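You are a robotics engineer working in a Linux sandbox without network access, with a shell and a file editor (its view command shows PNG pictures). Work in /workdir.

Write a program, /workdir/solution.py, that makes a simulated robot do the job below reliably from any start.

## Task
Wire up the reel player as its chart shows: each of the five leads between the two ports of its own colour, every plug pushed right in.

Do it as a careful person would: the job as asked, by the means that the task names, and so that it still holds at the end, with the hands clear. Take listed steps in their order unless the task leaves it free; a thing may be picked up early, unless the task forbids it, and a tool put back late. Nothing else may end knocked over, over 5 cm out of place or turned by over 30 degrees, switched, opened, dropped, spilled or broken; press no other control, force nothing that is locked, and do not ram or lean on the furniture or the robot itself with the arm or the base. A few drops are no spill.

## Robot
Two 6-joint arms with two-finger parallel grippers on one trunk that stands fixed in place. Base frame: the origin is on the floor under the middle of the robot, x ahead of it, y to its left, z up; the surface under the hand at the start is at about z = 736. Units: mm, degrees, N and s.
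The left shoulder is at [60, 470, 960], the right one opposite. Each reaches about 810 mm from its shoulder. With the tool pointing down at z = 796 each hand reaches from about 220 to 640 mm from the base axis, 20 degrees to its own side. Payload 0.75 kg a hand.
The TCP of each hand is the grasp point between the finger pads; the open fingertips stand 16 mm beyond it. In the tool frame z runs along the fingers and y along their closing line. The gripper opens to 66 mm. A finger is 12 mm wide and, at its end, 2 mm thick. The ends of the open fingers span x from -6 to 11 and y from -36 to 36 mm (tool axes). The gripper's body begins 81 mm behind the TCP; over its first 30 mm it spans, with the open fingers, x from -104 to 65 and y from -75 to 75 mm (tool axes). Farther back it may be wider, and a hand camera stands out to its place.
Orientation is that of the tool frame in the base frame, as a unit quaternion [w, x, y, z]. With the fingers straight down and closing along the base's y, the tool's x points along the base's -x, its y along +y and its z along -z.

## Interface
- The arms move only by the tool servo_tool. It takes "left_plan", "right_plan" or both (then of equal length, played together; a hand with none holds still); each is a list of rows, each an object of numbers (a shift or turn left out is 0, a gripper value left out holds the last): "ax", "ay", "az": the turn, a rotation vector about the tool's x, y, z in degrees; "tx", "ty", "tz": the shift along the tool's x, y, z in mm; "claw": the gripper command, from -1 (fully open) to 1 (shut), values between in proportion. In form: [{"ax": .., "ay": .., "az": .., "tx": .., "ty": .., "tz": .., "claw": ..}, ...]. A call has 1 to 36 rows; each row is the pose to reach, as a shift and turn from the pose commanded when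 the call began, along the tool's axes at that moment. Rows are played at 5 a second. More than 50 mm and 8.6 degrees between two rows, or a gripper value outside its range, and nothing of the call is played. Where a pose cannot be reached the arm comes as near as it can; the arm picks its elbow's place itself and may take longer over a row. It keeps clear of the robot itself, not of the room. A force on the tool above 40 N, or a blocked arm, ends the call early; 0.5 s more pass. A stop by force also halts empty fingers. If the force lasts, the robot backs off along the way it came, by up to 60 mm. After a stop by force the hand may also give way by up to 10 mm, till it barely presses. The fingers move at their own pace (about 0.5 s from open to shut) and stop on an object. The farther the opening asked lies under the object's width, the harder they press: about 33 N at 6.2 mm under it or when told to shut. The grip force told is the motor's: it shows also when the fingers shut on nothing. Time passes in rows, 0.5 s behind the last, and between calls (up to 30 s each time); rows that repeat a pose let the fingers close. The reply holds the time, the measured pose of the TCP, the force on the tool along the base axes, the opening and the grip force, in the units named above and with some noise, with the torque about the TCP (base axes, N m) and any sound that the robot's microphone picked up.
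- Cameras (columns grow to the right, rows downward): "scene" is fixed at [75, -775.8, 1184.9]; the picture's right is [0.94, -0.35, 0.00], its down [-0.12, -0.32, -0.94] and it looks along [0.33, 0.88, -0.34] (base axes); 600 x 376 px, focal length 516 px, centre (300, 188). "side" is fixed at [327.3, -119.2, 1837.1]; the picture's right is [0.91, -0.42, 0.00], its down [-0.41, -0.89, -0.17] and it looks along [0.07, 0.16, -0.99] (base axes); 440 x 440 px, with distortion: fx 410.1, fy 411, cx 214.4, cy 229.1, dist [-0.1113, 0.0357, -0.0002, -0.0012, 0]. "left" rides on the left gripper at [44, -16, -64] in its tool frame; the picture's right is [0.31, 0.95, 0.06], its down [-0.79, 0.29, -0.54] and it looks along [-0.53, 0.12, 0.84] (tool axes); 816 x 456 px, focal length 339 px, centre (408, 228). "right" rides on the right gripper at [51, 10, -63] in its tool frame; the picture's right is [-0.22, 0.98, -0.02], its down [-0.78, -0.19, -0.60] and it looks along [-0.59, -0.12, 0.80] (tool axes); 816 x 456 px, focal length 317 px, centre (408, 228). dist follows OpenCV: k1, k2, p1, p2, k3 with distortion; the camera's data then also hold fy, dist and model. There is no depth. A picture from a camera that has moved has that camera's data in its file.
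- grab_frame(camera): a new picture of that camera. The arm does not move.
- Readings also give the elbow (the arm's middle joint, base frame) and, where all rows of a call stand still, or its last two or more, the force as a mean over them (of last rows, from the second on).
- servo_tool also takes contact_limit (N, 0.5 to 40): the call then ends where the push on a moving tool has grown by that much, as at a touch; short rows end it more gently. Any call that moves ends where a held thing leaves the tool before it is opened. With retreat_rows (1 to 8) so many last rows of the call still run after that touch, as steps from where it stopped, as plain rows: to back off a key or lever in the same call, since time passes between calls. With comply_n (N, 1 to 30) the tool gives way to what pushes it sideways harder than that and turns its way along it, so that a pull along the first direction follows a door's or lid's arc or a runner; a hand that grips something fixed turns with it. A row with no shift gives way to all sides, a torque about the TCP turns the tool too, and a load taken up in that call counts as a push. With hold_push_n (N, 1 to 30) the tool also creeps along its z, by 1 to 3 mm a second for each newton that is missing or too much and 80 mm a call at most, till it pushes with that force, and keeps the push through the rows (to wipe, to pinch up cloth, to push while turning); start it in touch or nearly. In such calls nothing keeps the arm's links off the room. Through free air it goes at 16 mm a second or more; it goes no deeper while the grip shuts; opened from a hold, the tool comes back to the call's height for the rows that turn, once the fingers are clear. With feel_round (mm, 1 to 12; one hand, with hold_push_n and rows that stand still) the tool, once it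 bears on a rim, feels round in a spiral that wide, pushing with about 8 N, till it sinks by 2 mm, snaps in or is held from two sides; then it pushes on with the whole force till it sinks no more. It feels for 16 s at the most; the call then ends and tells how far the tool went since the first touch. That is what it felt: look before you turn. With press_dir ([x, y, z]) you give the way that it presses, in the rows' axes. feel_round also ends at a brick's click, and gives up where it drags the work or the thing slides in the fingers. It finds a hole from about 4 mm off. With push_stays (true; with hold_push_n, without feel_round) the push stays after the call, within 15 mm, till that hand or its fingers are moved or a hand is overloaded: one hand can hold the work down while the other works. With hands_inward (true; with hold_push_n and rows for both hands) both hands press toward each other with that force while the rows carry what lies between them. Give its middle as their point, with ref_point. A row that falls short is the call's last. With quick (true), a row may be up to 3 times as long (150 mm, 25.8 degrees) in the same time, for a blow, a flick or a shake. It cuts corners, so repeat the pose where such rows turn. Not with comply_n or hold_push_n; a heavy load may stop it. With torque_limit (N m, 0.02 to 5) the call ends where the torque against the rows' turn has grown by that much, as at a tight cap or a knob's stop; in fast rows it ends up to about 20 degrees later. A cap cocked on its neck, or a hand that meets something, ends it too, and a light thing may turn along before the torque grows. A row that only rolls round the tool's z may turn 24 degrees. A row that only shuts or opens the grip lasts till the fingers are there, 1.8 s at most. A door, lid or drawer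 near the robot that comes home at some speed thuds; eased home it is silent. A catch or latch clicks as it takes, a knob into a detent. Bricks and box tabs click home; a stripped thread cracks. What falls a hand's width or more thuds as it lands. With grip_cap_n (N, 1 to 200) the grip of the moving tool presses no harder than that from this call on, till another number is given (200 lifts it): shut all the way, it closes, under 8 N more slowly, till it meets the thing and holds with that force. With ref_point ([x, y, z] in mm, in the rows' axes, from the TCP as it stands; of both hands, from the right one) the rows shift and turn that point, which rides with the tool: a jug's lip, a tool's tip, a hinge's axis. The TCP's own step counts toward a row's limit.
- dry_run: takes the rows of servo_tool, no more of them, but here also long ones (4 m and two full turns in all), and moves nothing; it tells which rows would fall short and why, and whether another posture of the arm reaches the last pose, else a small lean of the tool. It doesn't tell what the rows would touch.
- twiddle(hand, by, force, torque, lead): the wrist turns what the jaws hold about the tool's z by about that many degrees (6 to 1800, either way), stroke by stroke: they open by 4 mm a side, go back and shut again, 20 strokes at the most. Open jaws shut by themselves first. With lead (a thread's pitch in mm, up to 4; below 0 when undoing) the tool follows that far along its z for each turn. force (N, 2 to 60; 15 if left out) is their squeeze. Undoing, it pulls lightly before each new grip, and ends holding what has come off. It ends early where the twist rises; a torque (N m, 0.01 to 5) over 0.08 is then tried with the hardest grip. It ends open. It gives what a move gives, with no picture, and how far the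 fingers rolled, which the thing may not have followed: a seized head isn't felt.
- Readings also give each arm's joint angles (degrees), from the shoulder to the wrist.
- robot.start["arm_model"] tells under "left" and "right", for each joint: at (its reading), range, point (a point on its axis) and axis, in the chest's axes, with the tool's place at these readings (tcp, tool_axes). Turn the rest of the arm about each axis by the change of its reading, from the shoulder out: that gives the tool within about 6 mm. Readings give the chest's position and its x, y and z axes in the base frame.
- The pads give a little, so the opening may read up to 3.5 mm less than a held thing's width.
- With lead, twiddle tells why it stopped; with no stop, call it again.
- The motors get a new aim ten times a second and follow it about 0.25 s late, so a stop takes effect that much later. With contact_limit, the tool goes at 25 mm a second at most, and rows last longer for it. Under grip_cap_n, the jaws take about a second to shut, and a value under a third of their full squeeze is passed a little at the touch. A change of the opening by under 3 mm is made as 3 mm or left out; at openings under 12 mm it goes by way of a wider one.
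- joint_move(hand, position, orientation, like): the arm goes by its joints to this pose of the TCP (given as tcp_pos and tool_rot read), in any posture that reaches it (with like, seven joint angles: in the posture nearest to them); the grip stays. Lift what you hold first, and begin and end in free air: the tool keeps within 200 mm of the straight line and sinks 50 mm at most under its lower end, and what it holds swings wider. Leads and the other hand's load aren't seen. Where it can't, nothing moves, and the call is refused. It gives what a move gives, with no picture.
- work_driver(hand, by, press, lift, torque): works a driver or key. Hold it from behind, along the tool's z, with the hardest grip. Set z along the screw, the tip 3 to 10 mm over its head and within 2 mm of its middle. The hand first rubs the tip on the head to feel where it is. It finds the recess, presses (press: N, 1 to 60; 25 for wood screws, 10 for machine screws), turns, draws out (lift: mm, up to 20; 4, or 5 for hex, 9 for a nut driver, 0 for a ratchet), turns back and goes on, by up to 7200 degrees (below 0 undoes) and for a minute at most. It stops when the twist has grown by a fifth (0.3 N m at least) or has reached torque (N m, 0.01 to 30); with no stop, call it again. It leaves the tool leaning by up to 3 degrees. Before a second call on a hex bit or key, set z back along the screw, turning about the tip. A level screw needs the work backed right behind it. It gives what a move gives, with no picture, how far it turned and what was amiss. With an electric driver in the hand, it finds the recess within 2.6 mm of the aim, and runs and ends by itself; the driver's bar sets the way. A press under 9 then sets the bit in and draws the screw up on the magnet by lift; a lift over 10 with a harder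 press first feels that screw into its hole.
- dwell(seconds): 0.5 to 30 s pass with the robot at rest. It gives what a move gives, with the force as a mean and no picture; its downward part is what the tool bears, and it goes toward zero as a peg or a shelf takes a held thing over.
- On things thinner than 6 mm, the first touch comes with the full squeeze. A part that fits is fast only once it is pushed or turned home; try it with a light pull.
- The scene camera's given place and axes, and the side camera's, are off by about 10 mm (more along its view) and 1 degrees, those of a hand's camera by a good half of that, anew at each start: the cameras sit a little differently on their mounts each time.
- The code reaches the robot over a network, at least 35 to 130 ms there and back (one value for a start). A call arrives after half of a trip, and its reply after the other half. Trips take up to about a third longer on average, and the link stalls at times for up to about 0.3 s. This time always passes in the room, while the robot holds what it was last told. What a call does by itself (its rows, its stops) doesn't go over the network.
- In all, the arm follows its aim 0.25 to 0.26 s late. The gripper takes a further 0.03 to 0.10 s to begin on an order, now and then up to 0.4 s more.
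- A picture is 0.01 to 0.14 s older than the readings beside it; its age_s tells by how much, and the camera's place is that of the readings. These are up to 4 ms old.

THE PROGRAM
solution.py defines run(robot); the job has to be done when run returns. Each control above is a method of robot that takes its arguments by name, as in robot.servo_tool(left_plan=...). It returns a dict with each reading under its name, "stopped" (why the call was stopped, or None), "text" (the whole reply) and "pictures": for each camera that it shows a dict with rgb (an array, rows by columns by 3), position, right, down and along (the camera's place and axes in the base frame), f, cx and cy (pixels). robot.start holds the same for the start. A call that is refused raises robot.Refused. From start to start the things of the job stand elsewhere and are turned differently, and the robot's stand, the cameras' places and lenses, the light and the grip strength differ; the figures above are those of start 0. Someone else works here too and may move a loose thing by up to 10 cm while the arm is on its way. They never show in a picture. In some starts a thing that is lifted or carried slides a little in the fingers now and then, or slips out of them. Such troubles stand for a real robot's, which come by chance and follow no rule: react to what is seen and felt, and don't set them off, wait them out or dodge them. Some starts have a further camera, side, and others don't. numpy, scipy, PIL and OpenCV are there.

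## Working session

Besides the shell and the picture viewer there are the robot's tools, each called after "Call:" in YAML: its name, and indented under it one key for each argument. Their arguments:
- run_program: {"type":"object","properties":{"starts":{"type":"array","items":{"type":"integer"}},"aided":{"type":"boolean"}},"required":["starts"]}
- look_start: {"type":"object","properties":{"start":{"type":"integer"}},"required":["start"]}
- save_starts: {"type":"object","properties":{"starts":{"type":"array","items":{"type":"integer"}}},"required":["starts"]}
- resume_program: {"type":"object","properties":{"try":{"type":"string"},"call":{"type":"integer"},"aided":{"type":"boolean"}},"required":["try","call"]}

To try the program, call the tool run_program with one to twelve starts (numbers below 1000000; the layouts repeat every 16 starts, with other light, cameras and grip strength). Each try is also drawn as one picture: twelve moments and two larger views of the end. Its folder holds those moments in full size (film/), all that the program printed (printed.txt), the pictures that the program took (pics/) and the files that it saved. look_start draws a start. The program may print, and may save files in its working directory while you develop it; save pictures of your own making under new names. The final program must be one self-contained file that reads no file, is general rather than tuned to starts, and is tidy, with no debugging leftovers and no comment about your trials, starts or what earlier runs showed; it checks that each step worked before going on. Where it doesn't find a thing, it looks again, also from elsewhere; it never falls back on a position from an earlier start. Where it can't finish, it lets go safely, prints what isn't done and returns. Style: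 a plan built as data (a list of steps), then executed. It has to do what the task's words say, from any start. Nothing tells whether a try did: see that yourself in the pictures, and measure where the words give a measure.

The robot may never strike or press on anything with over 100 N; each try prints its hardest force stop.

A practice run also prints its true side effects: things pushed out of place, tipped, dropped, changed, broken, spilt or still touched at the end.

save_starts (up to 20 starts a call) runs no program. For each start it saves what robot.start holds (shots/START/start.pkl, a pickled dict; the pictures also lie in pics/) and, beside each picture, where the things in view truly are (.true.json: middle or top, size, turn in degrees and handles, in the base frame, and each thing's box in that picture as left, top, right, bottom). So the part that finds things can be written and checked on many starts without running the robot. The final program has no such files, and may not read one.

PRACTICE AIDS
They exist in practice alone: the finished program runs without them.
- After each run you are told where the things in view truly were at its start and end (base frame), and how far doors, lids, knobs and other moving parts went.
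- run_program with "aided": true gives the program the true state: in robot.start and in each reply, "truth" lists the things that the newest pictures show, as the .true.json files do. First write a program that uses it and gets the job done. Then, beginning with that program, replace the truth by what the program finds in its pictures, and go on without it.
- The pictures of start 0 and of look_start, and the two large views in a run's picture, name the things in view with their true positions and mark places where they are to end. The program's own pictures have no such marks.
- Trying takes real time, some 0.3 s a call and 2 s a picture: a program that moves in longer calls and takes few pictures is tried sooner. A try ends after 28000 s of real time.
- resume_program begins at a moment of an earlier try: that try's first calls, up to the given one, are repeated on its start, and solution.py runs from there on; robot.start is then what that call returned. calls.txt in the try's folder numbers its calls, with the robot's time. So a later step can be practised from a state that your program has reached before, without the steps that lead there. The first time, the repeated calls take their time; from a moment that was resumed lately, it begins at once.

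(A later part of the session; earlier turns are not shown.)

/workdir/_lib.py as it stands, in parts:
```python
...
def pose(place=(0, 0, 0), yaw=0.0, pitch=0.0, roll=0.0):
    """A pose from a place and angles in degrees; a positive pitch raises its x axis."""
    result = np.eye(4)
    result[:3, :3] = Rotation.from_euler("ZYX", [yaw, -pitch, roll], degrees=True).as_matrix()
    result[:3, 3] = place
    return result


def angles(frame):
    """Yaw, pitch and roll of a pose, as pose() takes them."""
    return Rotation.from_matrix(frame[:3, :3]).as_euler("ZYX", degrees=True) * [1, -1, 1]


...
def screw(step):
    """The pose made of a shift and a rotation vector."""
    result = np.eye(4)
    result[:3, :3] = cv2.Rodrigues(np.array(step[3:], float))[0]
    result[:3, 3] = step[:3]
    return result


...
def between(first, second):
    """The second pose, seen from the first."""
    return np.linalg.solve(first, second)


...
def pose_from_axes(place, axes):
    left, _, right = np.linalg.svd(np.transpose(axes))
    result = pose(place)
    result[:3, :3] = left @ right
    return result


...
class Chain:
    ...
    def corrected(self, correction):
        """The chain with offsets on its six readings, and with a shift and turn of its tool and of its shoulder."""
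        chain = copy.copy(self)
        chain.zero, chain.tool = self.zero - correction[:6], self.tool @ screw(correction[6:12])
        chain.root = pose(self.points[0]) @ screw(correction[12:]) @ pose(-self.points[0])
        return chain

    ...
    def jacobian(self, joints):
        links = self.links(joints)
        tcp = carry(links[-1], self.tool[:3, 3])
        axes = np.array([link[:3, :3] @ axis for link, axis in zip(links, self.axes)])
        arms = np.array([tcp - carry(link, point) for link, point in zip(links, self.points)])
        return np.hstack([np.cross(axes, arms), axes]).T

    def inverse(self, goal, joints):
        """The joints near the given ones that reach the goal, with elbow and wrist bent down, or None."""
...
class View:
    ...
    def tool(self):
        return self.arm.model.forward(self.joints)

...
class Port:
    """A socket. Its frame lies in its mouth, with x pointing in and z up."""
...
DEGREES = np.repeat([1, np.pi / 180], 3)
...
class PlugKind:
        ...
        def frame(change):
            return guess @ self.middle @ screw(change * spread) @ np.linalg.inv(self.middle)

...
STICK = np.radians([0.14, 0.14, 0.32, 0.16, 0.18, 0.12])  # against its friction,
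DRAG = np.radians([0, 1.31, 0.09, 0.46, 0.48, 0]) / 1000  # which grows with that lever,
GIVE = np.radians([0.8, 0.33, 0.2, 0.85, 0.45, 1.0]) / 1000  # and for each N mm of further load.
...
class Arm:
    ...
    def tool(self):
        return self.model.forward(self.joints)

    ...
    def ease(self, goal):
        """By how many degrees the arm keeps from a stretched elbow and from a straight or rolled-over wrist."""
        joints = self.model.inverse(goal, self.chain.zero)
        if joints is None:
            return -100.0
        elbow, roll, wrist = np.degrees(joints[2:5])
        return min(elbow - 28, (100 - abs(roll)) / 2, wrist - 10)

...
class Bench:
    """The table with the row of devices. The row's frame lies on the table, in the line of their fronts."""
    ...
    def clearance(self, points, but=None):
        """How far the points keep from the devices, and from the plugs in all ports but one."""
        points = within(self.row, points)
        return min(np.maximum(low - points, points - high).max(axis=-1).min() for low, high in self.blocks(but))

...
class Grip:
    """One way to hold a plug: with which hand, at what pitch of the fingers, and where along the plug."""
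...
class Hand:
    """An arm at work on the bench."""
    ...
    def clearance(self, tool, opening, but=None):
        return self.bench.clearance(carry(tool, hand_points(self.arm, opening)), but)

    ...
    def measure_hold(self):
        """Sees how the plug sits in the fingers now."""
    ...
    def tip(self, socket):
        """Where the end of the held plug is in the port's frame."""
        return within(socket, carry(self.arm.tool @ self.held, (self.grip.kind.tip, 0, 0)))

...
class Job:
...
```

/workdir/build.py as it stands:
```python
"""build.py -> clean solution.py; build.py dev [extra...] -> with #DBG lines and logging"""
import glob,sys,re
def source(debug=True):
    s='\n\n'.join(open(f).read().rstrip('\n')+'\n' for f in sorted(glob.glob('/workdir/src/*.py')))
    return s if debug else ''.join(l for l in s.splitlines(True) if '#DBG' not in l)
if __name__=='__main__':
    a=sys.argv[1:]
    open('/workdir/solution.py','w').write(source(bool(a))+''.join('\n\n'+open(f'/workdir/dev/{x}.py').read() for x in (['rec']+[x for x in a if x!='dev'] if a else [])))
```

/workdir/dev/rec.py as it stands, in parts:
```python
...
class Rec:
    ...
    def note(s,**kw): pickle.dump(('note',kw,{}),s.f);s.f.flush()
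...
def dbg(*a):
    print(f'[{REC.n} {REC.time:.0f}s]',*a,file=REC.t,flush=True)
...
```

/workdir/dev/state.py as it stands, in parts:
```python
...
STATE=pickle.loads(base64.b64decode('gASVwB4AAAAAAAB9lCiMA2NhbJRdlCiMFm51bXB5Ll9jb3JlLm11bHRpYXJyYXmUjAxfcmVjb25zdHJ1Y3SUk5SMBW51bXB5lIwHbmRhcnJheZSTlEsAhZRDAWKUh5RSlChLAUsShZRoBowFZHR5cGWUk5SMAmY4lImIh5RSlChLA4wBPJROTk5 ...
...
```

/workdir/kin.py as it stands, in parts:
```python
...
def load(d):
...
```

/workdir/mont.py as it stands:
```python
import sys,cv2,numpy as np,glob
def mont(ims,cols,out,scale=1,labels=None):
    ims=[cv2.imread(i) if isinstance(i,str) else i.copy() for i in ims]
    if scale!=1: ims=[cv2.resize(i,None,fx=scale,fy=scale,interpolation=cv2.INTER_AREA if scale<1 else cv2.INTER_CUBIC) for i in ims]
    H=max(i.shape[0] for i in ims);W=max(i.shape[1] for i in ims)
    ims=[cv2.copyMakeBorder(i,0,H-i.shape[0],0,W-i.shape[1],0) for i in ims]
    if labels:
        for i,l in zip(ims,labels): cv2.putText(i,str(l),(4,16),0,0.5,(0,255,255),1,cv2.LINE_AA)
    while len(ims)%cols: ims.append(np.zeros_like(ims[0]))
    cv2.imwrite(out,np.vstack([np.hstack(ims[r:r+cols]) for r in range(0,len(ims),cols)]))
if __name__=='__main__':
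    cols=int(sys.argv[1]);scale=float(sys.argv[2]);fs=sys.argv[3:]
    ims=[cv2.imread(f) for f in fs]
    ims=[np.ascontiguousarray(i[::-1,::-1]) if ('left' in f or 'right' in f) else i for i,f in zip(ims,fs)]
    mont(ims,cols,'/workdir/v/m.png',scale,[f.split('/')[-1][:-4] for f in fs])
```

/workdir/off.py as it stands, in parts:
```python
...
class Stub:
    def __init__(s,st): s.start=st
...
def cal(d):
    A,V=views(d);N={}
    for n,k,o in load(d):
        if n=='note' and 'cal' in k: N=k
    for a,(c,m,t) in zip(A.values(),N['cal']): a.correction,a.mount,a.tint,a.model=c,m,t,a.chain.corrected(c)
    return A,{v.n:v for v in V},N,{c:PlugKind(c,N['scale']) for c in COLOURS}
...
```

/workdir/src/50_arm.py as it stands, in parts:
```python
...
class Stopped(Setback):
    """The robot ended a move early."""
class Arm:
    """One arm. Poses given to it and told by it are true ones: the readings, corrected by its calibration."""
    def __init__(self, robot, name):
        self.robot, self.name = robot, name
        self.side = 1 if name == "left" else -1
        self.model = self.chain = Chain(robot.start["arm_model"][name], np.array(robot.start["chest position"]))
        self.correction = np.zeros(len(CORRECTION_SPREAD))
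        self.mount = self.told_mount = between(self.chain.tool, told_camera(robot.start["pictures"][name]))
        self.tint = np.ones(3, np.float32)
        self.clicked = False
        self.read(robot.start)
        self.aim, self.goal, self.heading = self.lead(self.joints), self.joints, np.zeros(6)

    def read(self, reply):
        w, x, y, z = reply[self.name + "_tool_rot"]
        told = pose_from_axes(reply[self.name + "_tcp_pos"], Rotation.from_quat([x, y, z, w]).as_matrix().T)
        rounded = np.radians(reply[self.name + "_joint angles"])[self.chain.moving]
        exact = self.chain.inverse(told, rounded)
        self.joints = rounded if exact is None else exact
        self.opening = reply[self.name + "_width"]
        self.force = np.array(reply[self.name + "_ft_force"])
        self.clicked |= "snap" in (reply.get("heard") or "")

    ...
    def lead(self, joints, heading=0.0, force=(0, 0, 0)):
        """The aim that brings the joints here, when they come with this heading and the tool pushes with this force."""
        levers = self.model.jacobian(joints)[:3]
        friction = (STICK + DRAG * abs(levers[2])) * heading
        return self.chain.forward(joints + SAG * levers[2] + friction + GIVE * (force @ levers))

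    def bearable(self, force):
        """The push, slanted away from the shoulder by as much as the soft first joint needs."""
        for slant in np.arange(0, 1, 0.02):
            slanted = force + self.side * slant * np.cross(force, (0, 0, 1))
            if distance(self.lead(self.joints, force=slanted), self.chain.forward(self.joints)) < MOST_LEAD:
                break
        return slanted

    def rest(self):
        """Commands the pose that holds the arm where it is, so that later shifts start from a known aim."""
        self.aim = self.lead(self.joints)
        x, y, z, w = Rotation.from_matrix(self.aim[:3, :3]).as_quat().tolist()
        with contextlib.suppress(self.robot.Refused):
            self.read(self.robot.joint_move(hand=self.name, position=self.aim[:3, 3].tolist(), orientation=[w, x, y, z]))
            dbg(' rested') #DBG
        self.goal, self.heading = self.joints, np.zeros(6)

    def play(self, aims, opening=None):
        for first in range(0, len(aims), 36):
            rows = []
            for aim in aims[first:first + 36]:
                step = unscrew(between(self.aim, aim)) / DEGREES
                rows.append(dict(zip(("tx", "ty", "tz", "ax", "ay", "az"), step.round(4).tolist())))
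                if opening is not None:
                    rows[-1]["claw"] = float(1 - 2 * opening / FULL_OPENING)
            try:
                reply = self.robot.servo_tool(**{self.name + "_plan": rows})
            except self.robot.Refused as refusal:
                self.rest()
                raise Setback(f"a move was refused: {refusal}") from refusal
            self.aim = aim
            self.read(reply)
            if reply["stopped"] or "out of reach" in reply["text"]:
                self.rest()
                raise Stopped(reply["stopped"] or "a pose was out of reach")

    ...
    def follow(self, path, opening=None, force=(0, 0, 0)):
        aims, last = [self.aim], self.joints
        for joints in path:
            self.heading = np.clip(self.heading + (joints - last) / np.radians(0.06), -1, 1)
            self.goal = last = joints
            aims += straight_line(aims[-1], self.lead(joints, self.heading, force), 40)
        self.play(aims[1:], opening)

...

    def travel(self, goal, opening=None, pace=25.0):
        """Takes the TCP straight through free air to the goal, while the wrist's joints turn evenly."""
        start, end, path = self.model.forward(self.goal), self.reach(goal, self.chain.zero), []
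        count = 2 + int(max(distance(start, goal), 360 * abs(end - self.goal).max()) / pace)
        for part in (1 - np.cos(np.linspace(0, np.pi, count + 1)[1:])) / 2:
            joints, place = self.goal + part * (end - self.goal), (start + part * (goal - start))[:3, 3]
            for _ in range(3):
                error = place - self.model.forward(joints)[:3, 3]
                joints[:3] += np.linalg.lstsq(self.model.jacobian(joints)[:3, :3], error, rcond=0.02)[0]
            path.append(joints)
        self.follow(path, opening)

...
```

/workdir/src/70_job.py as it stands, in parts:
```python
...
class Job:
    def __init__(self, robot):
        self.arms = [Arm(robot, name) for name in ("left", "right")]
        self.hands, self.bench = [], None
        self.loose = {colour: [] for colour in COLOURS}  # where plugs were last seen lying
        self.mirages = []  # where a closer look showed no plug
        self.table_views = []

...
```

View /workdir/v/m.png

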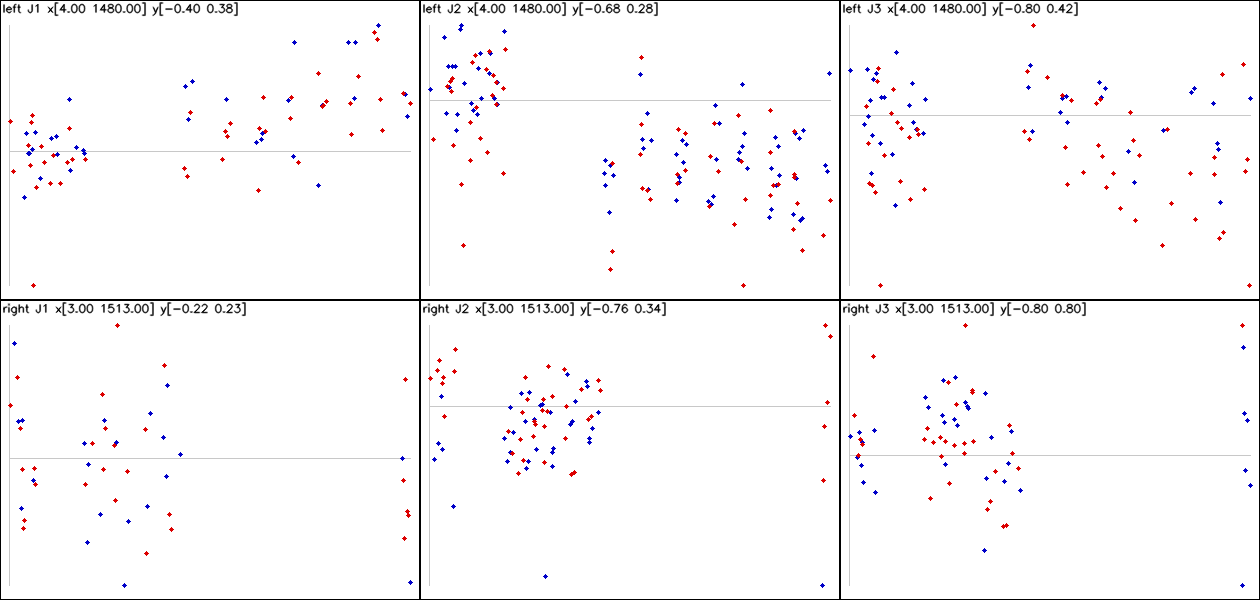

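```bash
cd /workdir && cat >> off.py <<'EOF'
def job(d):
    A,V,N,K=cal(d);J=Job.__new__(Job);L=load(d);J.__init__(Stub(L[0][2]));J.arms=list(A.values());J.bench=Bench([Port(*p) for p in N['ports']]);J.hands=[Hand(a,J.bench) for a in J.arms]
    return J,V
def six(F): return np.r_[F[:3,3],angles(F)]
_lib.six=six
def brief(b,ms): return ' '.join('(%.0f %.0f %.0f | %.2f %.2f)'%(*six(between(b.row,m.frame))[[0,1,3]],m.support,m.visible) for m in ms)
_lib.brief=brief
EOF
cat > d5.py <<'EOF'
from off import *
J,V=job('runs/017_start1')
for i in (0,2,4,5,6,8):
  p=J.bench.ports[i]
  for h in J.hands:
    out=[]
    for pitch in range(10,66,5):
        g=Grip(h,J.bench.kinds[p.colour],pitch,-13);T=g.tool(p.frame);q=h.arm.model.inverse(T,h.arm.chain.zero)
        if q is None: out.append('      -    ');continue
        Jc=h.arm.model.jacobian(q);dq=np.linalg.solve(Jc,np.r_[p.frame[:3,0],0,0,0]);fr=(STICK+DRAG*abs(Jc[2]))/GIVE
        out.append('%3.0f/%3.0f/%3.0f'%(fr@abs(dq),h.arm.ease(T),h.clearance(T,g.opening)))
    print(i,h.arm.name[0],' '.join(out))
EOF
OPENBLAS_NUM_THREADS=1 python3 d5.py; sed -n '/^\[118/,/^\[148/p;/^\[180/,/^\[208/p;/^\[240/,/^\[270/p;/^\[601/,/^\[633/p' runs/017_start1/dbg.txt | grep -v -E "plug|lies"
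```

```text
0 l  13/ 26/  2  12/ 20/  6  12/ 14/  8  12/  8/  8  12/  6/  9  11/ -0/  9  10/-10/  9  10/-16/  9   9/-19/ 10   9/-21/ 10   8/-22/ 10       -    
0 r       -           -           -           -           -           -           -           -           -           -           -           -    
2 l  16/ 42/  2  14/ 42/  6  13/ 38/  8  12/ 34/  8  11/ 29/  9  10/ 24/  9  10/ 19/  9   9/ 14/  9   9/  9/ 10   8/  5/ 10   8/  2/ 10   7/ -0/ 11
2 r       -           -           -           -           -           -           -           -           -           -           -           -    
4 l  38/  4/  2  26/ 14/  6  20/ 21/  8  17/ 26/  8  15/ 31/  9  13/ 29/  9  12/ 25/  9  11/ 21/  9  10/ 17/ 10  10/ 13/ 10   9/ 10/ 10   9/  7/ 11
4 r       -           -           -           -           -           -      34/  7/  9  26/ 14/  9  22/ 19/ 10  20/ 19/ 10  18/ 14/ 10  17/ 10/ 11
5 l       -           -           -           -      29/  6/  9  22/ 13/  9  18/ 17/  9  15/ 21/  9  14/ 20/ 10  12/ 17/ 10  12/ 13/ 11  11/ 10/ 11
5 r       -           -           -      36/ 10/  8  27/ 18/  9  22/ 24/  9  19/ 29/  9  17/ 24/  9  16/ 19/ 10  15/ 14/ 10  14/  9/ 11  13/  5/ 11
6 l       -           -           -           -           -           -           -           -           -           -           -           -    
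6 r  62/ -1/  2  34/ 13/  6  26/ 22/  8  22/ 29/  8  19/ 34/  9  17/ 30/  9  16/ 27/  9  15/ 21/  9  14/ 15/ 10  13/  9/ 10  12/  5/ 11  12/  1/ 11
8 l       -           -           -           -           -           -           -           -           -           -           -           -    
8 r  19/ 40/  2  17/ 33/  6  16/ 26/  8  16/ 19/  8  15/ 13/  9  15/  9/  9  14/  8/  9  13/  2/  9  12/ -6/ 10  12/-11/ 10  11/-14/ 10  10/-17/ 11
[118 173s]  grip left 35 -13 29
[123 179s]  astride [0.6 -0.0 1.3] [-8.0 16.0 7.0] [-0.2 -0.4 0.0 -0.5 1.0 -1.6] 0.84
[124 181s]  shut 16.0 -0.6 [-0.8 0.0 -1.6 0.0 -0.6 0.0]
[130 189s]  held [-1.5 -0.0 -0.6 0.3 -0.4 0.4] 0.91 0.92
[133 192s]  held [-1.8 -0.2 -0.3 -0.1 -0.2 0.1] 0.92 0.92
[135 195s]     0.0 [-0.4 -1.1 0.7] [-0.2 -0.1] [-9 13  4] 
[136 196s]     2.0 [-0.0 -1.0 0.5] [-0.2 -0.1] [-8 10  4] 
[137 197s]     4.0 [0.1 -1.1 0.5] [-0.0 0.1] [-9 10  3] 
[138 198s]     6.0 [1.2 -0.6 0.6] [-0.1 0.1] [-9  5  2] 
[139 198s]     8.0 [1.9 -0.7 0.4] [-0.1 0.1] [-12   6   3] 
[140 199s]     10.0 [2.0 -0.7 0.4] [-0.1 -0.0] [-17  11   4] 
[141 200s]     12.0 [2.7 -0.9 0.6] [-0.4 -0.0] [-18   9   1] 
[142 201s]     5.0 [2.8 -0.6 0.6] [0.1 -0.2] [-12  11   3] 
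[143 202s]     8.0 [2.8 -0.9 0.5] [0.1 -0.2] [-17  14   4] 
[144 202s]     11.0 [3.0 -1.2 0.4] [0.1 -0.2] [-21  14   6] 
[145 203s]     14.0 [4.0 -1.2 0.5] [-0.1 -0.1] [-23  14   3] 
[146 204s]     15.0 [6.2 -1.1 0.6] [0.1 -0.0] [-24  16   2] 
[147 205s]     16.0 [8.3 -1.1 0.5] [-0.0 0.0] [-24  13   2] click
[148 205s]     14.0 [8.3 -1.0 0.3] [0.0 -0.1] [-24  17   3] click
[180 242s]  grip left 30 -13 19
[185 248s]  astride [-0.3 -0.3 0.9] [-8.0 10.0 7.0] [0.1 0.1 -0.2 -0.2 -0.1 -2.1] 0.70
[186 250s]  shut 10.5 -1.7 [-1.4 0.0 -1.3 0.0 -0.3 -0.2]
[192 257s]  held [-0.6 -0.1 -0.4 0.1 0.1 1.4] 0.82 0.83
[195 261s]  held [-0.4 -0.1 -0.5 0.3 -0.3 1.0] 0.69 0.68
[197 264s]     0.0 [-0.8 -0.5 0.1] [0.3 -0.3] [-8 10  5] 
[198 264s]     2.0 [-0.8 -0.5 -0.2] [0.4 0.1] [-2 -4  4] 
[199 265s]     4.0 [-0.8 -0.6 -0.6] [-0.0 -0.0] [-9  5  3] 
[200 266s]     6.0 [-0.8 -0.7 -0.6] [-0.0 -0.1] [-10   5   0] 
[201 267s]     8.0 [-0.6 -0.8 -0.4] [-0.4 -0.0] [-7 -3 -5] 
[202 267s]     10.0 [4.1 0.0 1.2] [-0.2 0.2] [-9  2 -7] 
[203 268s]     5.0 [6.1 0.2 1.1] [0.1 -0.2] [-13  10   2] 
[204 269s]     6.0 [7.7 -0.1 0.8] [-0.1 -0.1] [-13   8   4] 
[205 270s]     7.0 [8.0 -0.2 0.8] [-0.0 -0.1] [-15   9   4] 
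[206 271s]     10.0 [10.1 0.0 1.1] [-0.1 -0.1] [-14   6   2] 
[207 272s]     11.0 [11.9 -0.4 1.0] [-0.4 0.1] [-17   8   0] click
[208 272s]     9.0 [12.2 -0.3 1.0] [-0.3 -0.2] [-15   9   1] click
[240 308s]  grip left 15 -13 16
[245 314s]  astride [1.3 1.0 1.6] [1.0 -1.0 4.0] [-0.7 -0.1 0.7 -0.2 -0.5 -1.4] 0.85
[246 315s]  shut 19.9 -0.7 [-2.8 0.0 -1.0 0.0 -1.5 0.0]
[252 327s]  held [-2.3 0.1 -0.9 0.3 -1.9 0.3] 0.81 0.81
[255 330s]  held [-2.0 -0.0 -0.6 -0.1 -0.2 -0.1] 0.90 0.90
[257 333s]     0.0 [-0.5 -0.8 0.2] [-0.2 -0.3] [-11  12   3] 
[258 334s]     2.0 [0.1 -0.7 0.3] [-0.3 -0.0] [-5  2  3] 
[259 335s]     4.0 [1.1 -0.6 0.3] [-0.1 0.1] [-14  13   2] 
[260 336s]     6.0 [1.6 -0.5 0.3] [-0.2 -0.0] [-16  12   1] 
[261 336s]     8.0 [1.6 -0.7 0.4] [-0.4 -0.0] [-17  11   1] 
[262 337s]     10.0 [2.5 -0.4 0.2] [-0.1 -0.0] [-15   7   0] 
[263 338s]     5.0 [2.6 -0.2 0.1] [-0.4 -0.1] [-15  12   0] 
[264 339s]     8.0 [2.7 -0.4 0.1] [-0.3 -0.2] [-17  11   2] 
[265 340s]     11.0 [4.0 -0.6 0.3] [0.0 -0.1] [-14   5   1] 
[266 340s]     12.0 [6.0 -0.6 0.4] [-0.6 0.0] [-20  10   0] 
[267 341s]     13.0 [6.3 -0.7 0.4] [-0.3 -0.2] [-20   7   2] 
[268 342s]     16.0 [7.5 -0.9 0.3] [-0.1 -0.1] [-27  12   1] click
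[269 343s]     14.0 [8.2 -0.6 0.0] [-0.1 -0.1] [-26  13   2] click
[270 344s]     14.0 [8.2 -0.6 0.0] [-0.1 -0.1] [-25  13   3] click
[601 732s]  grip right 25 -13 12
[606 738s]  astride [0.3 -0.8 -0.0] [-7.0 -8.0 5.0] [-0.2 -0.3 0.1 -9.6 0.7 -1.4] 0.96
[607 740s]  shut 10.5 -1.7 [-1.3 0.0 -0.8 0.0 -2.3 -0.6]
[613 752s]  held [-1.4 -0.1 -0.7 -0.0 -2.4 -0.1] 0.89 0.89
[616 755s]  held [-1.0 -0.1 -0.8 -0.0 -2.2 0.1] 0.89 0.89
[618 758s]     0.0 [-0.8 1.4 -0.8] [0.1 0.0] [-9 -2  2] 
[619 759s]     2.0 [1.1 -0.2 0.6] [-0.0 -0.1] [-8 -2  1] 
[620 760s]     4.0 [2.0 -0.3 0.4] [-0.1 -0.1] [-12  -2   2] 
[621 760s]     6.0 [2.8 -0.1 -0.4] [-0.0 -0.1] [-14  -2   2] 
[622 761s]     5.0 [3.9 -0.5 -0.9] [-0.1 0.0] [-10  -2   2] 
[623 762s]     6.0 [5.3 -0.4 -1.1] [0.1 -0.2] [-13  -3   0] 
[624 762s]     7.0 [6.1 -0.3 -1.0] [-0.0 -0.2] [-13  -3   1] 
[625 763s]     10.0 [7.6 -0.5 -0.8] [0.1 -0.0] [-14  -2  -3] 
[626 764s]     11.0 [8.5 -0.5 -0.9] [0.0 -0.2] [-15  -2  -2] 
[627 765s]     12.0 [9.6 -0.7 -0.9] [0.2 -0.0] [-14  -2  -2] 
[628 766s]     13.0 [10.1 -0.6 -1.0] [0.0 -0.1] [-20  -3  -2] 
[629 766s]     16.0 [12.1 -0.6 -1.0] [-0.2 0.1] [-21  -4  -2] 
[630 767s]     17.0 [14.3 -0.3 -0.9] [-0.1 -0.1] [-22  -3  -3] click
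[631 768s]     15.0 [14.7 -0.3 -0.9] [0.0 -0.1] [-23  -3  -2] click
[632 769s]     15.0 [15.2 -0.5 -1.4] [0.0 -0.2] [-21  -3  -1] click
[633 769s]     15.0 [15.5 -0.4 -1.3] [0.0 -0.0] [-23  -3  -2] click
[1180 1367s]     8.0 [-0.5 1.5 -2.0] [-0.1 -0.1] [-9  1 -7] 
[1181 1368s]     10.0 [-0.5 1.4 -2.0] [-0.2 -0.2] [-13   1  -7] 
[1182 1369s]     12.0 [2.1 0.2 -0.4] [-0.3 0.3] [ -8  -3 -11] 
[1183 1369s]     0.0 [2.1 0.5 -0.3] [-0.6 0.2] [-2  3 -3] 
[1186 1372s]  held [-1.3 -0.0 0.2 0.3 2.5 -0.1] 0.90 0.90
[1188 1375s]     0.0 [-0.6 0.3 -2.9] [-0.3 -0.4] [-8  7  4] 
[1189 1376s]     2.0 [-0.7 0.1 -3.0] [-0.3 -0.4] [ 0 -5 -8] 
[1190 1377s]     4.0 [-0.6 -0.0 -2.5] [-0.1 -0.1] [-2 -4 -8] 
[1191 1378s]     6.0 [-0.8 -0.5 -2.6] [-0.2 -0.3] [-6 -3 -7] 
[1192 1378s]     8.0 [-0.6 -0.6 -2.6] [-0.2 -0.3] [-6 -5 -7] 
[1193 1379s]     10.0 [-0.8 -0.5 -2.3] [-0.1 -0.1] [-9 -2 -9] 
[1194 1380s]     12.0 [-0.8 -0.5 -2.4] [-0.2 -0.3] [-12  -1  -8] 
[1195 1381s]     0.0 [-1.0 0.8 -2.8] [-0.5 0.2] [ 1 -2  3] 
[1198 1383s]  held [-1.5 -0.0 0.2 0.4 2.1 -0.5] 0.89 0.89
[1200 1386s]     0.0 [-0.7 0.5 -4.2] [-0.1 -0.0] [-8  7  3] 
[1201 1387s]     2.0 [-0.7 0.3 -4.6] [-0.1 -0.4] [-2 -2 -8] 
[1202 1388s]     4.0 [-0.7 -0.1 -4.1] [0.1 -0.2] [-5 -3 -7] 
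[1203 1388s]     6.0 [-0.7 -0.2 -4.0] [-0.2 -0.3] [-6 -2 -8] 
[1204 1389s]     8.0 [-0.8 -0.2 -3.9] [0.0 -0.3] [-7 -2 -8] 
[1205 1390s]     10.0 [-0.7 -0.4 -3.8] [-0.1 -0.3] [-12  -3  -8] 
[1206 1391s]     12.0 [-0.8 -0.3 -3.8] [-0.1 -0.3] [-11  -3  -9] 
[1207 1392s]     0.0 [-1.2 -0.2 -4.4] [-0.7 0.1] [-2  1  3] 
[1210 1394s]  held [-1.5 -0.0 0.2 0.2 2.3 -0.2] 0.89 0.89
[1212 1397s]     0.0 [-0.7 1.9 -2.6] [-0.2 -0.2] [-8  5  4] 
[1213 1398s]     0.0 [-1.2 1.8 -4.3] [-0.1 0.0] [ 1 -1  3] 
[1216 1400s]  held [-1.7 -0.1 0.1 0.2 2.0 -0.2] 0.90 0.90
[1218 1403s]     0.0 [-0.9 2.1 -2.7] [-0.4 -0.2] [-7  6  4] 
[1219 1404s]     2.0 [-0.9 2.2 -3.1] [-0.4 -0.2] [-2 -1 -7] 
[1220 1404s]     4.0 [-0.9 2.1 -3.1] [-0.4 -0.2] [-4 -3 -9] 
[1221 1405s]     6.0 [-0.8 2.0 -3.1] [-0.2 -0.5] [-6  0 -8] 
[1222 1406s]     8.0 [-0.9 2.0 -2.3] [-0.2 -0.3] [-11   1  -6] 
[1223 1407s]     10.0 [-0.9 1.8 -2.4] [-0.2 -0.3] [-14   1  -6] 
[1224 1408s]     12.0 [-1.1 2.0 -2.5] [0.1 -0.3] [-14  -3  -5] 
[1225 1408s]     0.0 [-0.9 1.2 -2.9] [-0.1 0.1] [-1 -1  4] 
[1228 1411s]  held [-1.4 0.0 0.1 0.4 2.0 0.3] 0.94 0.94
[1230 1414s]     0.0 [-0.5 -0.1 -3.8] [-0.0 -0.1] [-7  5  5] 
[1231 1414s]     0.0 [-1.4 0.5 -5.3] [-0.4 -0.0] [ 0 -1  3] 
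[1234 1417s]  held [-1.3 0.0 0.2 0.3 2.2 -0.1] 0.91 0.91
[1236 1420s]     0.0 [-0.7 0.2 -6.6] [-0.1 -0.2] [-8  6  4] 
[1237 1421s]     0.0 [-0.8 -0.5 -8.6] [0.0 0.0] [ 1 -2  4] 
[1240 1423s]  held [-1.2 0.0 0.2 0.2 2.4 0.0] 0.92 0.92
[1242 1426s]     0.0 [-0.4 1.1 0.9] [-0.3 -0.2] [-8  5  3] 
[1243 1427s]     2.0 [-0.1 1.2 0.9] [-0.4 -0.2] [-4  2 -3] 
[1244 1427s]     4.0 [0.0 1.2 1.1] [-0.2 -0.3] [-6  3 -8] 
[1245 1428s]     6.0 [-0.0 1.2 1.2] [0.5 -0.2] [-6  0 -8] 
[1246 1429s]     8.0 [-0.1 1.1 1.1] [-0.4 -0.3] [ -9   3 -10] 
[1247 1430s]     10.0 [-0.1 0.4 1.1] [0.1 -0.3] [-10  -1 -10] 
[1248 1430s]     12.0 [0.6 0.4 1.6] [-0.5 -0.2] [ -9   1 -11] 
[1249 1431s]     0.0 [0.3 0.8 1.7] [-0.1 -0.1] [ 4 -3 -7] 
[1262 1453s]  spot (-61 224 7 | 0.91 1.00)
[1269 1461s]  port 2 [0.3 0.3 0.2]
[1278 1472s]  grip left 30 -13 19
[1283 1478s]  astride [-0.0 0.9 0.8] [-12.0 8.0 16.0] [-0.4 -0.1 -0.1 -0.3 0.1 -1.0] 0.85
[1284 1480s]  shut 19.9 -0.7 [-2.2 0.0 -1.4 0.0 -1.5 0.0]
[1290 1486s]  held [-0.7 -0.0 -0.7 0.4 -1.2 -0.1] 0.88 0.88
[1293 1489s]  held [-0.7 -0.0 -0.5 0.2 -0.8 -0.5] 0.89 0.89
[1295 1492s]     0.0 [-1.1 0.9 -3.5] [-0.1 -0.2] [-8  6  4] 
[1296 1493s]     0.0 [-1.9 1.7 -7.6] [-0.5 -0.1] [-2  0  2] 
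[1299 1495s]  held [-0.8 -0.1 -0.5 0.2 -0.8 -0.5] 0.89 0.89
[1301 1498s]     0.0 [-1.2 2.0 -3.5] [-0.1 -0.3] [-10   8   4] 
[1302 1499s]     0.0 [-1.5 0.9 -4.0] [-0.1 0.1] [ 2 -4  1] 
[1305 1501s]  held [-0.8 -0.1 -0.5 0.2 -0.7 -0.5] 0.90 0.90
[1307 1504s]     0.0 [-1.3 1.5 -4.9] [0.1 -0.3] [-9  7  3] 
[1308 1505s]     0.0 [-1.4 -1.0 -4.7] [-0.4 0.3] [ 0 -2  3] 
[1311 1507s]  held [-0.7 -0.1 -0.6 0.2 -0.9 -0.3] 0.89 0.89
[1313 1510s]     0.0 [-1.1 1.9 -2.3] [-0.1 -0.2] [-9  5  5] 
[1314 1512s]     0.0 [-1.2 2.4 -4.7] [-0.3 0.0] [-2  2  4] 
[1317 1514s]  held [-0.8 -0.1 -0.5 0.1 -0.8 -0.5] 0.89 0.89
[1319 1517s]     0.0 [-1.4 3.9 -3.2] [-0.1 -0.2] [-8  6  4] 
[1320 1518s]     0.0 [-1.4 2.2 -3.3] [-0.3 0.2] [-1 -2  3] 
[1323 1520s]  held [-0.6 -0.1 -0.5 0.1 -0.6 -0.1] 0.93 0.93
[1325 1523s]     0.0 [-1.3 -0.9 -3.6] [-0.1 -0.1] [-11   7   4] 
[1326 1524s]     0.0 [-1.1 -1.5 -4.0] [-0.1 -0.1] [ 0 -2  5] 
[1329 1526s]  held [-0.6 -0.1 -0.5 0.1 -0.6 -0.1] 0.91 0.91
[1331 1529s]     0.0 [-1.1 2.1 -6.1] [-0.1 -0.3] [-10   7   4] 
[1332 1530s]     0.0 [-1.3 -0.2 -5.7] [-0.3 0.1] [-2 -1  1] 
[1335 1532s]  held [-0.6 -0.1 -0.5 -0.0 -0.3 -0.0] 0.88 0.89
[1337 1535s]     0.0 [-1.0 2.0 -1.2] [-0.1 0.0] [-9  7  5] 
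[1338 1536s]     0.0 [0.3 0.6 -0.5] [-0.1 0.5] [ 0 -2  7] 
[1351 1558s]  spot (-79 273 23 | 0.93 1.00)
[1358 1567s]  port 2 [-0.1 0.2 0.5]
[1367 1578s]  grip left 35 -13 16
[1372 1584s]  astride [0.0 0.6 0.7] [-8.0 5.0 13.0] [0.1 -0.3 -0.5 -0.2 0.2 -0.6] 0.84
[1373 1586s]  shut 19.9 -0.7 [-0.5 0.0 -1.5 0.0 -1.0 0.0]
[1379 1593s]  held [-0.0 0.1 -0.8 0.3 -0.7 -0.5] 0.90 0.90
[1382 1596s]  held [-0.2 0.0 -0.6 0.2 -0.2 -0.4] 0.91 0.91
[1384 1599s]     0.0 [-0.5 0.9 -3.8] [-0.2 0.1] [-7  7  4] 
[1385 1600s]     0.0 [-0.6 0.8 -7.1] [-0.2 -0.2] [-1  2  3] 
[1388 1602s]  held [-0.2 -0.0 -0.6 0.2 -0.2 -0.3] 0.92 0.92
[1390 1605s]     0.0 [-0.4 1.0 -3.4] [-0.2 -0.4] [-8  7  4] 
[1391 1606s]     0.0 [-1.8 0.4 -3.9] [-0.6 0.0] [ 1 -1  4] 
[1394 1609s]  held [-0.2 -0.0 -0.6 0.0 -0.1 -0.2] 0.91 0.91
[1396 1612s]     0.0 [-0.4 1.0 -5.0] [-0.3 -0.1] [-7  4  3] 
[1397 1612s]     0.0 [-0.6 0.0 -6.6] [-0.4 0.0] [-1 -1  4] 
[1400 1615s]  held [-0.1 -0.0 -0.6 0.1 -0.1 -0.3] 0.91 0.91
[1402 1618s]     0.0 [-0.4 1.9 -2.1] [0.1 -0.1] [-7  6  4] 
[1403 1619s]     0.0 [-0.7 1.8 -3.9] [-0.0 0.2] [ 0 -1  4] 
[1406 1621s]  held [-0.8 -0.2 -0.5 0.1 -0.6 -0.6] 0.88 0.89
[1408 1624s]     0.0 [-1.1 1.3 -4.2] [-0.4 -0.4] [-9  6  5] 
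[1409 1625s]     0.0 [-1.4 0.3 -6.2] [-0.5 -0.1] [ 1 -1  3] 
[1412 1627s]  held [-0.4 -0.1 -0.5 0.1 -0.3 -0.2] 0.91 0.91
[1414 1630s]     0.0 [-1.0 -1.6 -3.0] [-0.2 -0.1] [-7  7  4] 
[1415 1630s]     2.0 [-1.1 -1.8 -3.2] [-0.4 -0.1] [-4  0 -7] 
[1416 1631s]     4.0 [-1.2 -1.9 -3.2] [-0.3 -0.1] [-3 -5 -7] 
[1417 1632s]     6.0 [-1.1 -1.8 -3.0] [-0.3 -0.2] [-5 -1 -8] 
[1418 1633s]     8.0 [-1.2 -1.9 -3.0] [-0.3 -0.2] [-6 -3 -9] 
[1419 1634s]     10.0 [-1.1 -1.9 -3.0] [-0.5 -0.3] [ -8  -2 -10] 
[1420 1634s]     12.0 [-1.0 -1.9 -2.8] [-0.3 -0.2] [-12  -2  -8] 
[1421 1635s]     0.0 [-0.6 -2.4 -3.5] [-0.2 0.1] [-2 -1  4] 
[1424 1637s]  held [-0.4 -0.1 -0.5 -0.1 -0.1 -0.2] 0.90 0.90
[1426 1640s]     0.0 [-0.7 0.1 -5.4] [-0.2 -0.2] [-9  5  5] 
[1427 1641s]     2.0 [-0.7 -0.0 -5.5] [-0.4 -0.2] [-2 -1 -7] 
[1428 1642s]     4.0 [-0.7 -0.1 -5.5] [-0.2 -0.2] [-6  1 -8] 
[1429 1643s]     6.0 [-0.7 -0.2 -5.5] [-0.5 -0.4] [-7  0 -8] 
[1430 1643s]     8.0 [-0.7 -0.1 -5.5] [-0.2 -0.1] [-9 -3 -7] 
[1431 1644s]     10.0 [-0.8 -0.1 -5.5] [-0.4 -0.2] [-11  -2  -8] 
[1432 1645s]     12.0 [-0.7 -0.3 -5.5] [-0.5 -0.2] [-13  -2  -7] 
[1433 1646s]     0.0 [-1.1 -0.0 -6.4] [-0.1 -0.1] [-4  2  4] 
[1436 1648s]  held [-0.2 -0.1 -0.6 -0.1 -0.1 -0.2] 0.90 0.90
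[1438 1651s]     0.0 [0.4 -0.2 0.8] [0.0 -0.1] [-9  7  5] 
[1439 1652s]     2.0 [1.1 -0.7 0.4] [-0.6 -0.3] [-4 -1 -5] 
[1440 1652s]     4.0 [1.6 -0.9 1.2] [-0.2 -0.2] [-5 -3 -7] 
[1441 1653s]     6.0 [1.6 -0.9 1.2] [-0.3 -0.2] [ -7   0 -10] 
[1442 1654s]     8.0 [1.9 -0.8 1.1] [-0.5 -0.1] [-9 -2 -9] 
[1443 1655s]     10.0 [2.2 -0.7 1.0] [-0.7 -0.2] [ -9  -2 -10] 
[1444 1656s]     12.0 [3.0 -0.2 1.3] [0.1 -0.1] [-9 -3 -9] 
[1445 1656s]     5.0 [3.8 -0.3 1.1] [-0.2 0.0] [-16   9   9] 
[1446 1657s]     6.0 [4.2 -0.4 1.1] [-0.3 0.0] [-20   9  11] 
[1447 1658s]     9.0 [5.5 -0.5 1.1] [-0.0 0.1] [-17   8   7] 
[1448 1659s]     10.0 [7.5 -0.6 0.8] [-0.3 0.2] [-17   4   6] click
[1449 1660s]     8.0 [8.6 -0.4 1.0] [-0.4 0.1] [-17   7   8] click
[1450 1660s]     8.0 [8.6 -0.4 1.0] [-0.4 0.1] [-18   6   7] click
[1450 1660s]  PRESS yellow left 35 push 11.0 [-0.4 -0.4 1.0] True
[1451 1661s]     0.0 [8.7 -0.1 1.0] [-0.2 0.1] [-11   8   5] click
[1460 1671s]  seated yellow 0 [-1.1 -0.2 1.2 -0.3 -0.6 -0.3] 0.87 1.00
[1466 1677s]  seated white 0 [-0.6 0.4 0.6 -0.8 1.3 1.4] 0.69 1.00
[1472 1682s]  seated yellow 0 [-1.5 -0.0 1.1 -1.1 1.2 0.1] 0.77 1.00
[1478 1688s]  seated blue 0 [-0.9 -0.1 0.9 -0.1 1.0 -1.6] 0.75 1.00
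[1487 1704s]  seated green 0 [-1.4 0.9 0.1 0.9 -0.6 -1.3] 0.95 1.00
```

```bash
cd /workdir && cat > lg <<'EOF'
#!/bin/bash
# lg RUN from to
awk -v a=$2 -v b=$3 '{n=substr($1,2)+0} n>=a && n<=b' /workdir/runs/$1*/dbg.txt | cut -c1-170
EOF
chmod +x lg
cat > mkres.py <<'EOF'
"""mkres.py RUN CALL -> dev/state.py : calibration and aims at that moment"""
import sys,base64
from off import *
L=load(glob.glob('runs/'+sys.argv[1]+'*')[0]);N=int(sys.argv[2]);st=L[0][2];A={h:Arm(Stub(st),h) for h in('left','right')};n=0;notes={}
for name,kw,o in L:
    n+=name not in('note','start')
    if n>N: break
    if name=='note': notes.update(kw)
    if name=='joint_move':
        w,x,y,z=kw['orientation'];A[kw['hand']].aim=pose_from_axes(kw['position'],Rotation.from_quat([x,y,z,w]).as_matrix().T)
    for h,a in A.items():
        if h+'_plan' in kw:
            r=kw[h+'_plan'][-1];a.aim=a.aim@screw(np.array([r.get(k,0) for k in("tx","ty","tz","ax","ay","az")])*DEGREES)
notes.update(aims=[a.aim for a in A.values()],start={k:v for k,v in st.items() if k!='truth'})
open('dev/state.py','w').write('import base64\nSTATE=pickle.loads(base64.b64decode(%r))\n'%base64.b64encode(pickle.dumps(notes)).decode()+'''
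def restore(robot):
    now=robot.start;robot=Rec(robot);robot.start=STATE['start'];job=Job(robot);REC.note(**STATE)
    for a,(c,m,t),aim in zip(job.arms,STATE['cal'],STATE['aims']):
        a.correction,a.mount,a.tint,a.model=c,m,t,a.chain.corrected(c);a.read(now if 'left_tcp_pos' in now else robot.dwell(seconds=.5));a.goal=a.joints;a.aim=aim
    job.bench=Bench([Port(*p) for p in STATE['ports']]);job.hands=[Hand(a,job.bench) for a in job.arms]
    for p,t in zip(job.bench.ports,STATE.get('taken',())): p.taken=p.clicked=t
    job.loose=STATE.get('loose',job.loose)
    return robot,job
''')
EOF
python3 - <<'EOF'
import re
p='/workdir/src/50_arm.py';s=open(p).read()
s=s.replace('''        self.tint = np.ones(3, np.float32)
        self.clicked = False
''','''        self.tint = np.ones(3, np.float32)
        self.twin, self.clicked = None, False
''')
s=s.replace('''        rounded = np.radians(reply[self.name + "_joint angles"])[self.chain.moving]
''','''        self.posture = list(reply[self.name + "_joint angles"])
        rounded = np.radians(self.posture)[self.chain.moving]
''')
s=s.replace('''            self.read(self.robot.joint_move(hand=self.name, position=self.aim[:3, 3].tolist(), orientation=[w, x, y, z]))
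''','''            self.read(self.robot.joint_move(
                hand=self.name, position=self.aim[:3, 3].tolist(), orientation=[w, x, y, z], like=self.posture))
''')
s=s.replace('''                self.rest()
                raise Stopped(''','''                self.rest()
                self.twin.rest()  # a stop changes the aims of both arms
                raise Stopped(''')
s=s.replace('''    def travel(self''','''    def drag(self, goal, direction):
        """The force that the joints' friction takes up when the tool goes through this pose in this direction."""
        joints = self.model.inverse(goal, self.chain.zero)
        if joints is None:
            return 100.0
        jacobian = self.model.jacobian(joints)
        speeds = np.linalg.lstsq(jacobian, np.r_[direction, 0, 0, 0], rcond=None)[0]
        return min(100.0, (STICK + DRAG * abs(jacobian[2])) / GIVE @ abs(speeds))

    def travel(self''')
open(p,'w').write(s)
p='/workdir/src/70_job.py';s=open(p).read()
s=s.replace('''        self.hands, self.bench = [], None
''','''        self.arms[0].twin, self.arms[1].twin = self.arms[::-1]
        self.hands, self.bench = [], None
''')
open(p,'w').write(s)
EOF
cat > dev/rock.py <<'EOF'
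def run(robot):
    robot,job=restore(robot);hand=job.hands[1];arm=hand.arm;port=job.bench.ports[5]
    hand.grip=Grip(hand,job.bench.kinds['green'],20,-21);hand.held=STATE['held'][1];socket=port.frame@pose((-.5,.9,.3))
    for push in (10,13,16,19,22,24,26,28,30,30,32,32):
      for s in (1,-1,1,-1):
        try: arm.play([arm.lead(arm.joints,force=arm.bearable(push*socket[:3,0])+[0,0,s*7])])
        except Stopped as e: dbg('STOP')
        dbg(push,s,hand.tip(socket),angles(between(socket,arm.tool@hand.held))[:2],(arm.force@socket[:3,:3]).round(),arm.clicked)
      if arm.clicked: break
    arm.heading*=0;arm.follow([arm.joints]*2);hand.measure_hold();dbg(hand.tip(socket))
    arm.rest();arm.twin.rest();dbg(hand.tip(socket))
EOF
python3 mkres.py 017 475 && python3 build.py dev state rock
```

```text
(no output)
```

Call:
resume_program:
  try: "017_start1"
  call: 475

```text
start 1: the program crashed; ended at 603 s after 10 calls; force stops 1, the hardest at 40 N; side effects: rs green lead a is still touched; rs green lead is still touched; picture: runs/018_start1/film.png
truly, at the start (base frame, mm): red sound lead middle [301.0, -83.0, 741.0]; red sound plug middle [427.0, -84.0, 744.0], turned -101.0 degrees; red sound plug middle [409.0, -149.0, 744.0], turned -103.0 degrees; blue usb lead middle [316.0, -53.0, 742.0]; blue usb plug middle [401.0, 37.0, 743.0], turned -61.0 degrees; blue usb plug middle [437.0, -25.0, 743.0], turned -60.0 degrees; white sound lead middle [265.0, 198.0, 741.0]; white sound plug middle [385.0, 237.0, 744.0], turned -89.0 degrees; white sound plug middle [387.0, 165.0, 744.0], turned -89.0 degrees; green power lead middle [358.0, -361.0, 741.0]; green power plug middle [439.0, -270.0, 744.0], turned -54.0 degrees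; green power plug middle [481.0, -328.0, 744.0], turned -54.0 degrees; yellow video lead middle [324.0, 333.0, 741.0]; yellow video plug middle [444.0, 364.0, 744.0], turned -92.0 degrees; yellow video plug middle [442.0, 292.0, 744.0], turned -92.0 degrees; tiny paintbrush middle [348.0, -439.0, 780.0], turned 97.0 degrees
truly, at the end (base frame, mm): red sound lead middle [388.0, -80.0, 752.0]; red sound plug middle [470.0, -148.0, 744.0], turned -117.0 degrees; red sound plug middle [517.0, -36.0, 779.0], turned -83.0 degrees; blue usb lead middle [402.0, -35.0, 758.0]; blue usb plug middle [503.0, 53.0, 778.0], turned -83.0 degrees; blue usb plug middle [524.0, -116.0, 779.0], turned -83.0 degrees; white sound lead middle [338.0, 138.0, 749.0]; white sound plug middle [388.0, 238.0, 744.0], turned -66.0 degrees; white sound plug middle [494.0, 144.0, 778.0], turned -83.0 degrees; green power lead middle [464.0, -81.0, 821.0]; green power plug middle [526.0, -2.0, 849.0], turned -82.0 degrees; green power plug middle [465.0, -256.0, 745.0], turned -176.0 degrees; yellow video lead middle [375.0, 192.0, 751.0]; yellow video plug middle [446.0, 355.0, 744.0], turned -38.0 degrees; yellow video plug middle [497.0, 98.0, 778.0], turned -83.0 degrees; wiring chart middle [800.0, 69.0, 894.0], turned -76.0 degrees
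Traceback (most recent call last):
  File "solution.py", line 830, in play
    reply = self.robot.servo_tool(**{self.name + "_plan": rows})
  File "solution.py", line 1521, in call
    o=getattr(s._r,name)(**kw);s.n+=1;s.put(name,kw,o);return o
Refused: row 1 steps farther than a row can; nothing moved

The above exception was the direct cause of the following exception:

Traceback (most recent call last):
  File "solution.py", line 1548, in run
    try: arm.play([arm.lead(arm.joints,force=arm.bearable(push*socket[:3,0])+[0,0,s*7])])
         ~~~~~~~~^^^^^^^^^^^^^^^^^^^^^^^^^^^^^^^^^^^^^^^^^^^^^^^^^^^^^^^^^^^^^^^^^^^^^^^^
  File "solution.py", line 833, in play
    raise Setback(f"a move was refused: {refusal}") from refusal
<run_path>.Setback: a move was refused: row 1 steps farther than a row can; nothing moved
```

```bash
cd /workdir; cat runs/018*/dbg.txt
```

```text
[1 596s] 10 1 [5.1 -0.5 -0.7] [-0.0 -0.1] [20.0 30.0 -8.0] False
[2 597s] 10 -1 [5.2 -0.4 -1.1] [-0.0 0.1] [-3.0 7.0 5.0] False
[3 598s] 10 1 [6.2 -0.8 7.1] [-0.2 0.0] [-29.0 -18.0 -7.0] False
[4 599s] 10 -1 [7.0 -0.3 7.9] [-0.2 0.0] [-16.0 -4.0 7.0] False
[5 600s] 13 1 [22.6 -3.1 31.1] [-1.1 1.8] [-12.0 -3.0 -1.0] False
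[7 601s]  rested
[8 602s]  rested
[8 602s] STOP
[8 602s] 13 -1 [43.3 -15.0 67.4] [-3.0 4.1] [-6.0 -6.0 -0.0] False
[9 603s]  rested
```

```bash
cd /workdir
sed -n 1,30p src/35_calibration.py
cat > ed.py <<'EOF'
def sub(f,*pairs):
    p='/workdir/src/'+f;s=open(p).read()
    for a,b in zip(pairs[::2],pairs[1::2]):
        assert s.count(a)==1,(f,s.count(a),a)
        s=s.replace(a,b)
    open(p,'w').write(s)
def block(f,start,end,new):
    p='/workdir/src/'+f;s=open(p).read();assert s.count(start)==1,(f,start);i=s.index(start);j=s.index(end,i+1) if end else len(s)
    open(p,'w').write(s[:i]+new+s[j:])
EOF
```

```text
# ---------------------------------------------------------------- calibration of the arms on the ports

CORRECTION_SPREAD = np.repeat([np.radians(1), np.radians(3), 0.5, np.radians(0.2), 2.0, np.radians(0.4)], 3)


@dataclass(eq=False)
class Port:
    """A socket. Its frame lies in its mouth, with x pointing in and z up."""
    colour: str
    frame: np.ndarray
    sightings: list = field(default_factory=list)
    taken: bool = False  # a plug sticks in it
    awkward: bool = False  # its plug could not be taken where it lies


def gather_ports(sightings):
    """The two places of each colour at which most sightings agree, from left to right."""
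    ports = []
    for colour in COLOURS:
        left = [sighting for sighting in sightings if sighting.colour == colour]
        for _ in range(2):
            places = np.reshape([sighting.place for sighting in left], (-1, 3))
            gaps = np.linalg.norm(places[:, None] - places, axis=2)
            gaps = gaps[np.exp(-(gaps / 30) ** 2).sum(axis=1).argmax()] if left else gaps
            if np.sum(gaps < 55) >= 3:
                agreeing = list(itertools.compress(left, gaps < 55))
                ports.append(Port(colour, pose(np.median(places[gaps < 55], axis=0)), agreeing))
                left = list(itertools.compress(left, gaps > 100))
    return sorted(ports, key=lambda port: -port.frame[1, 3])
```

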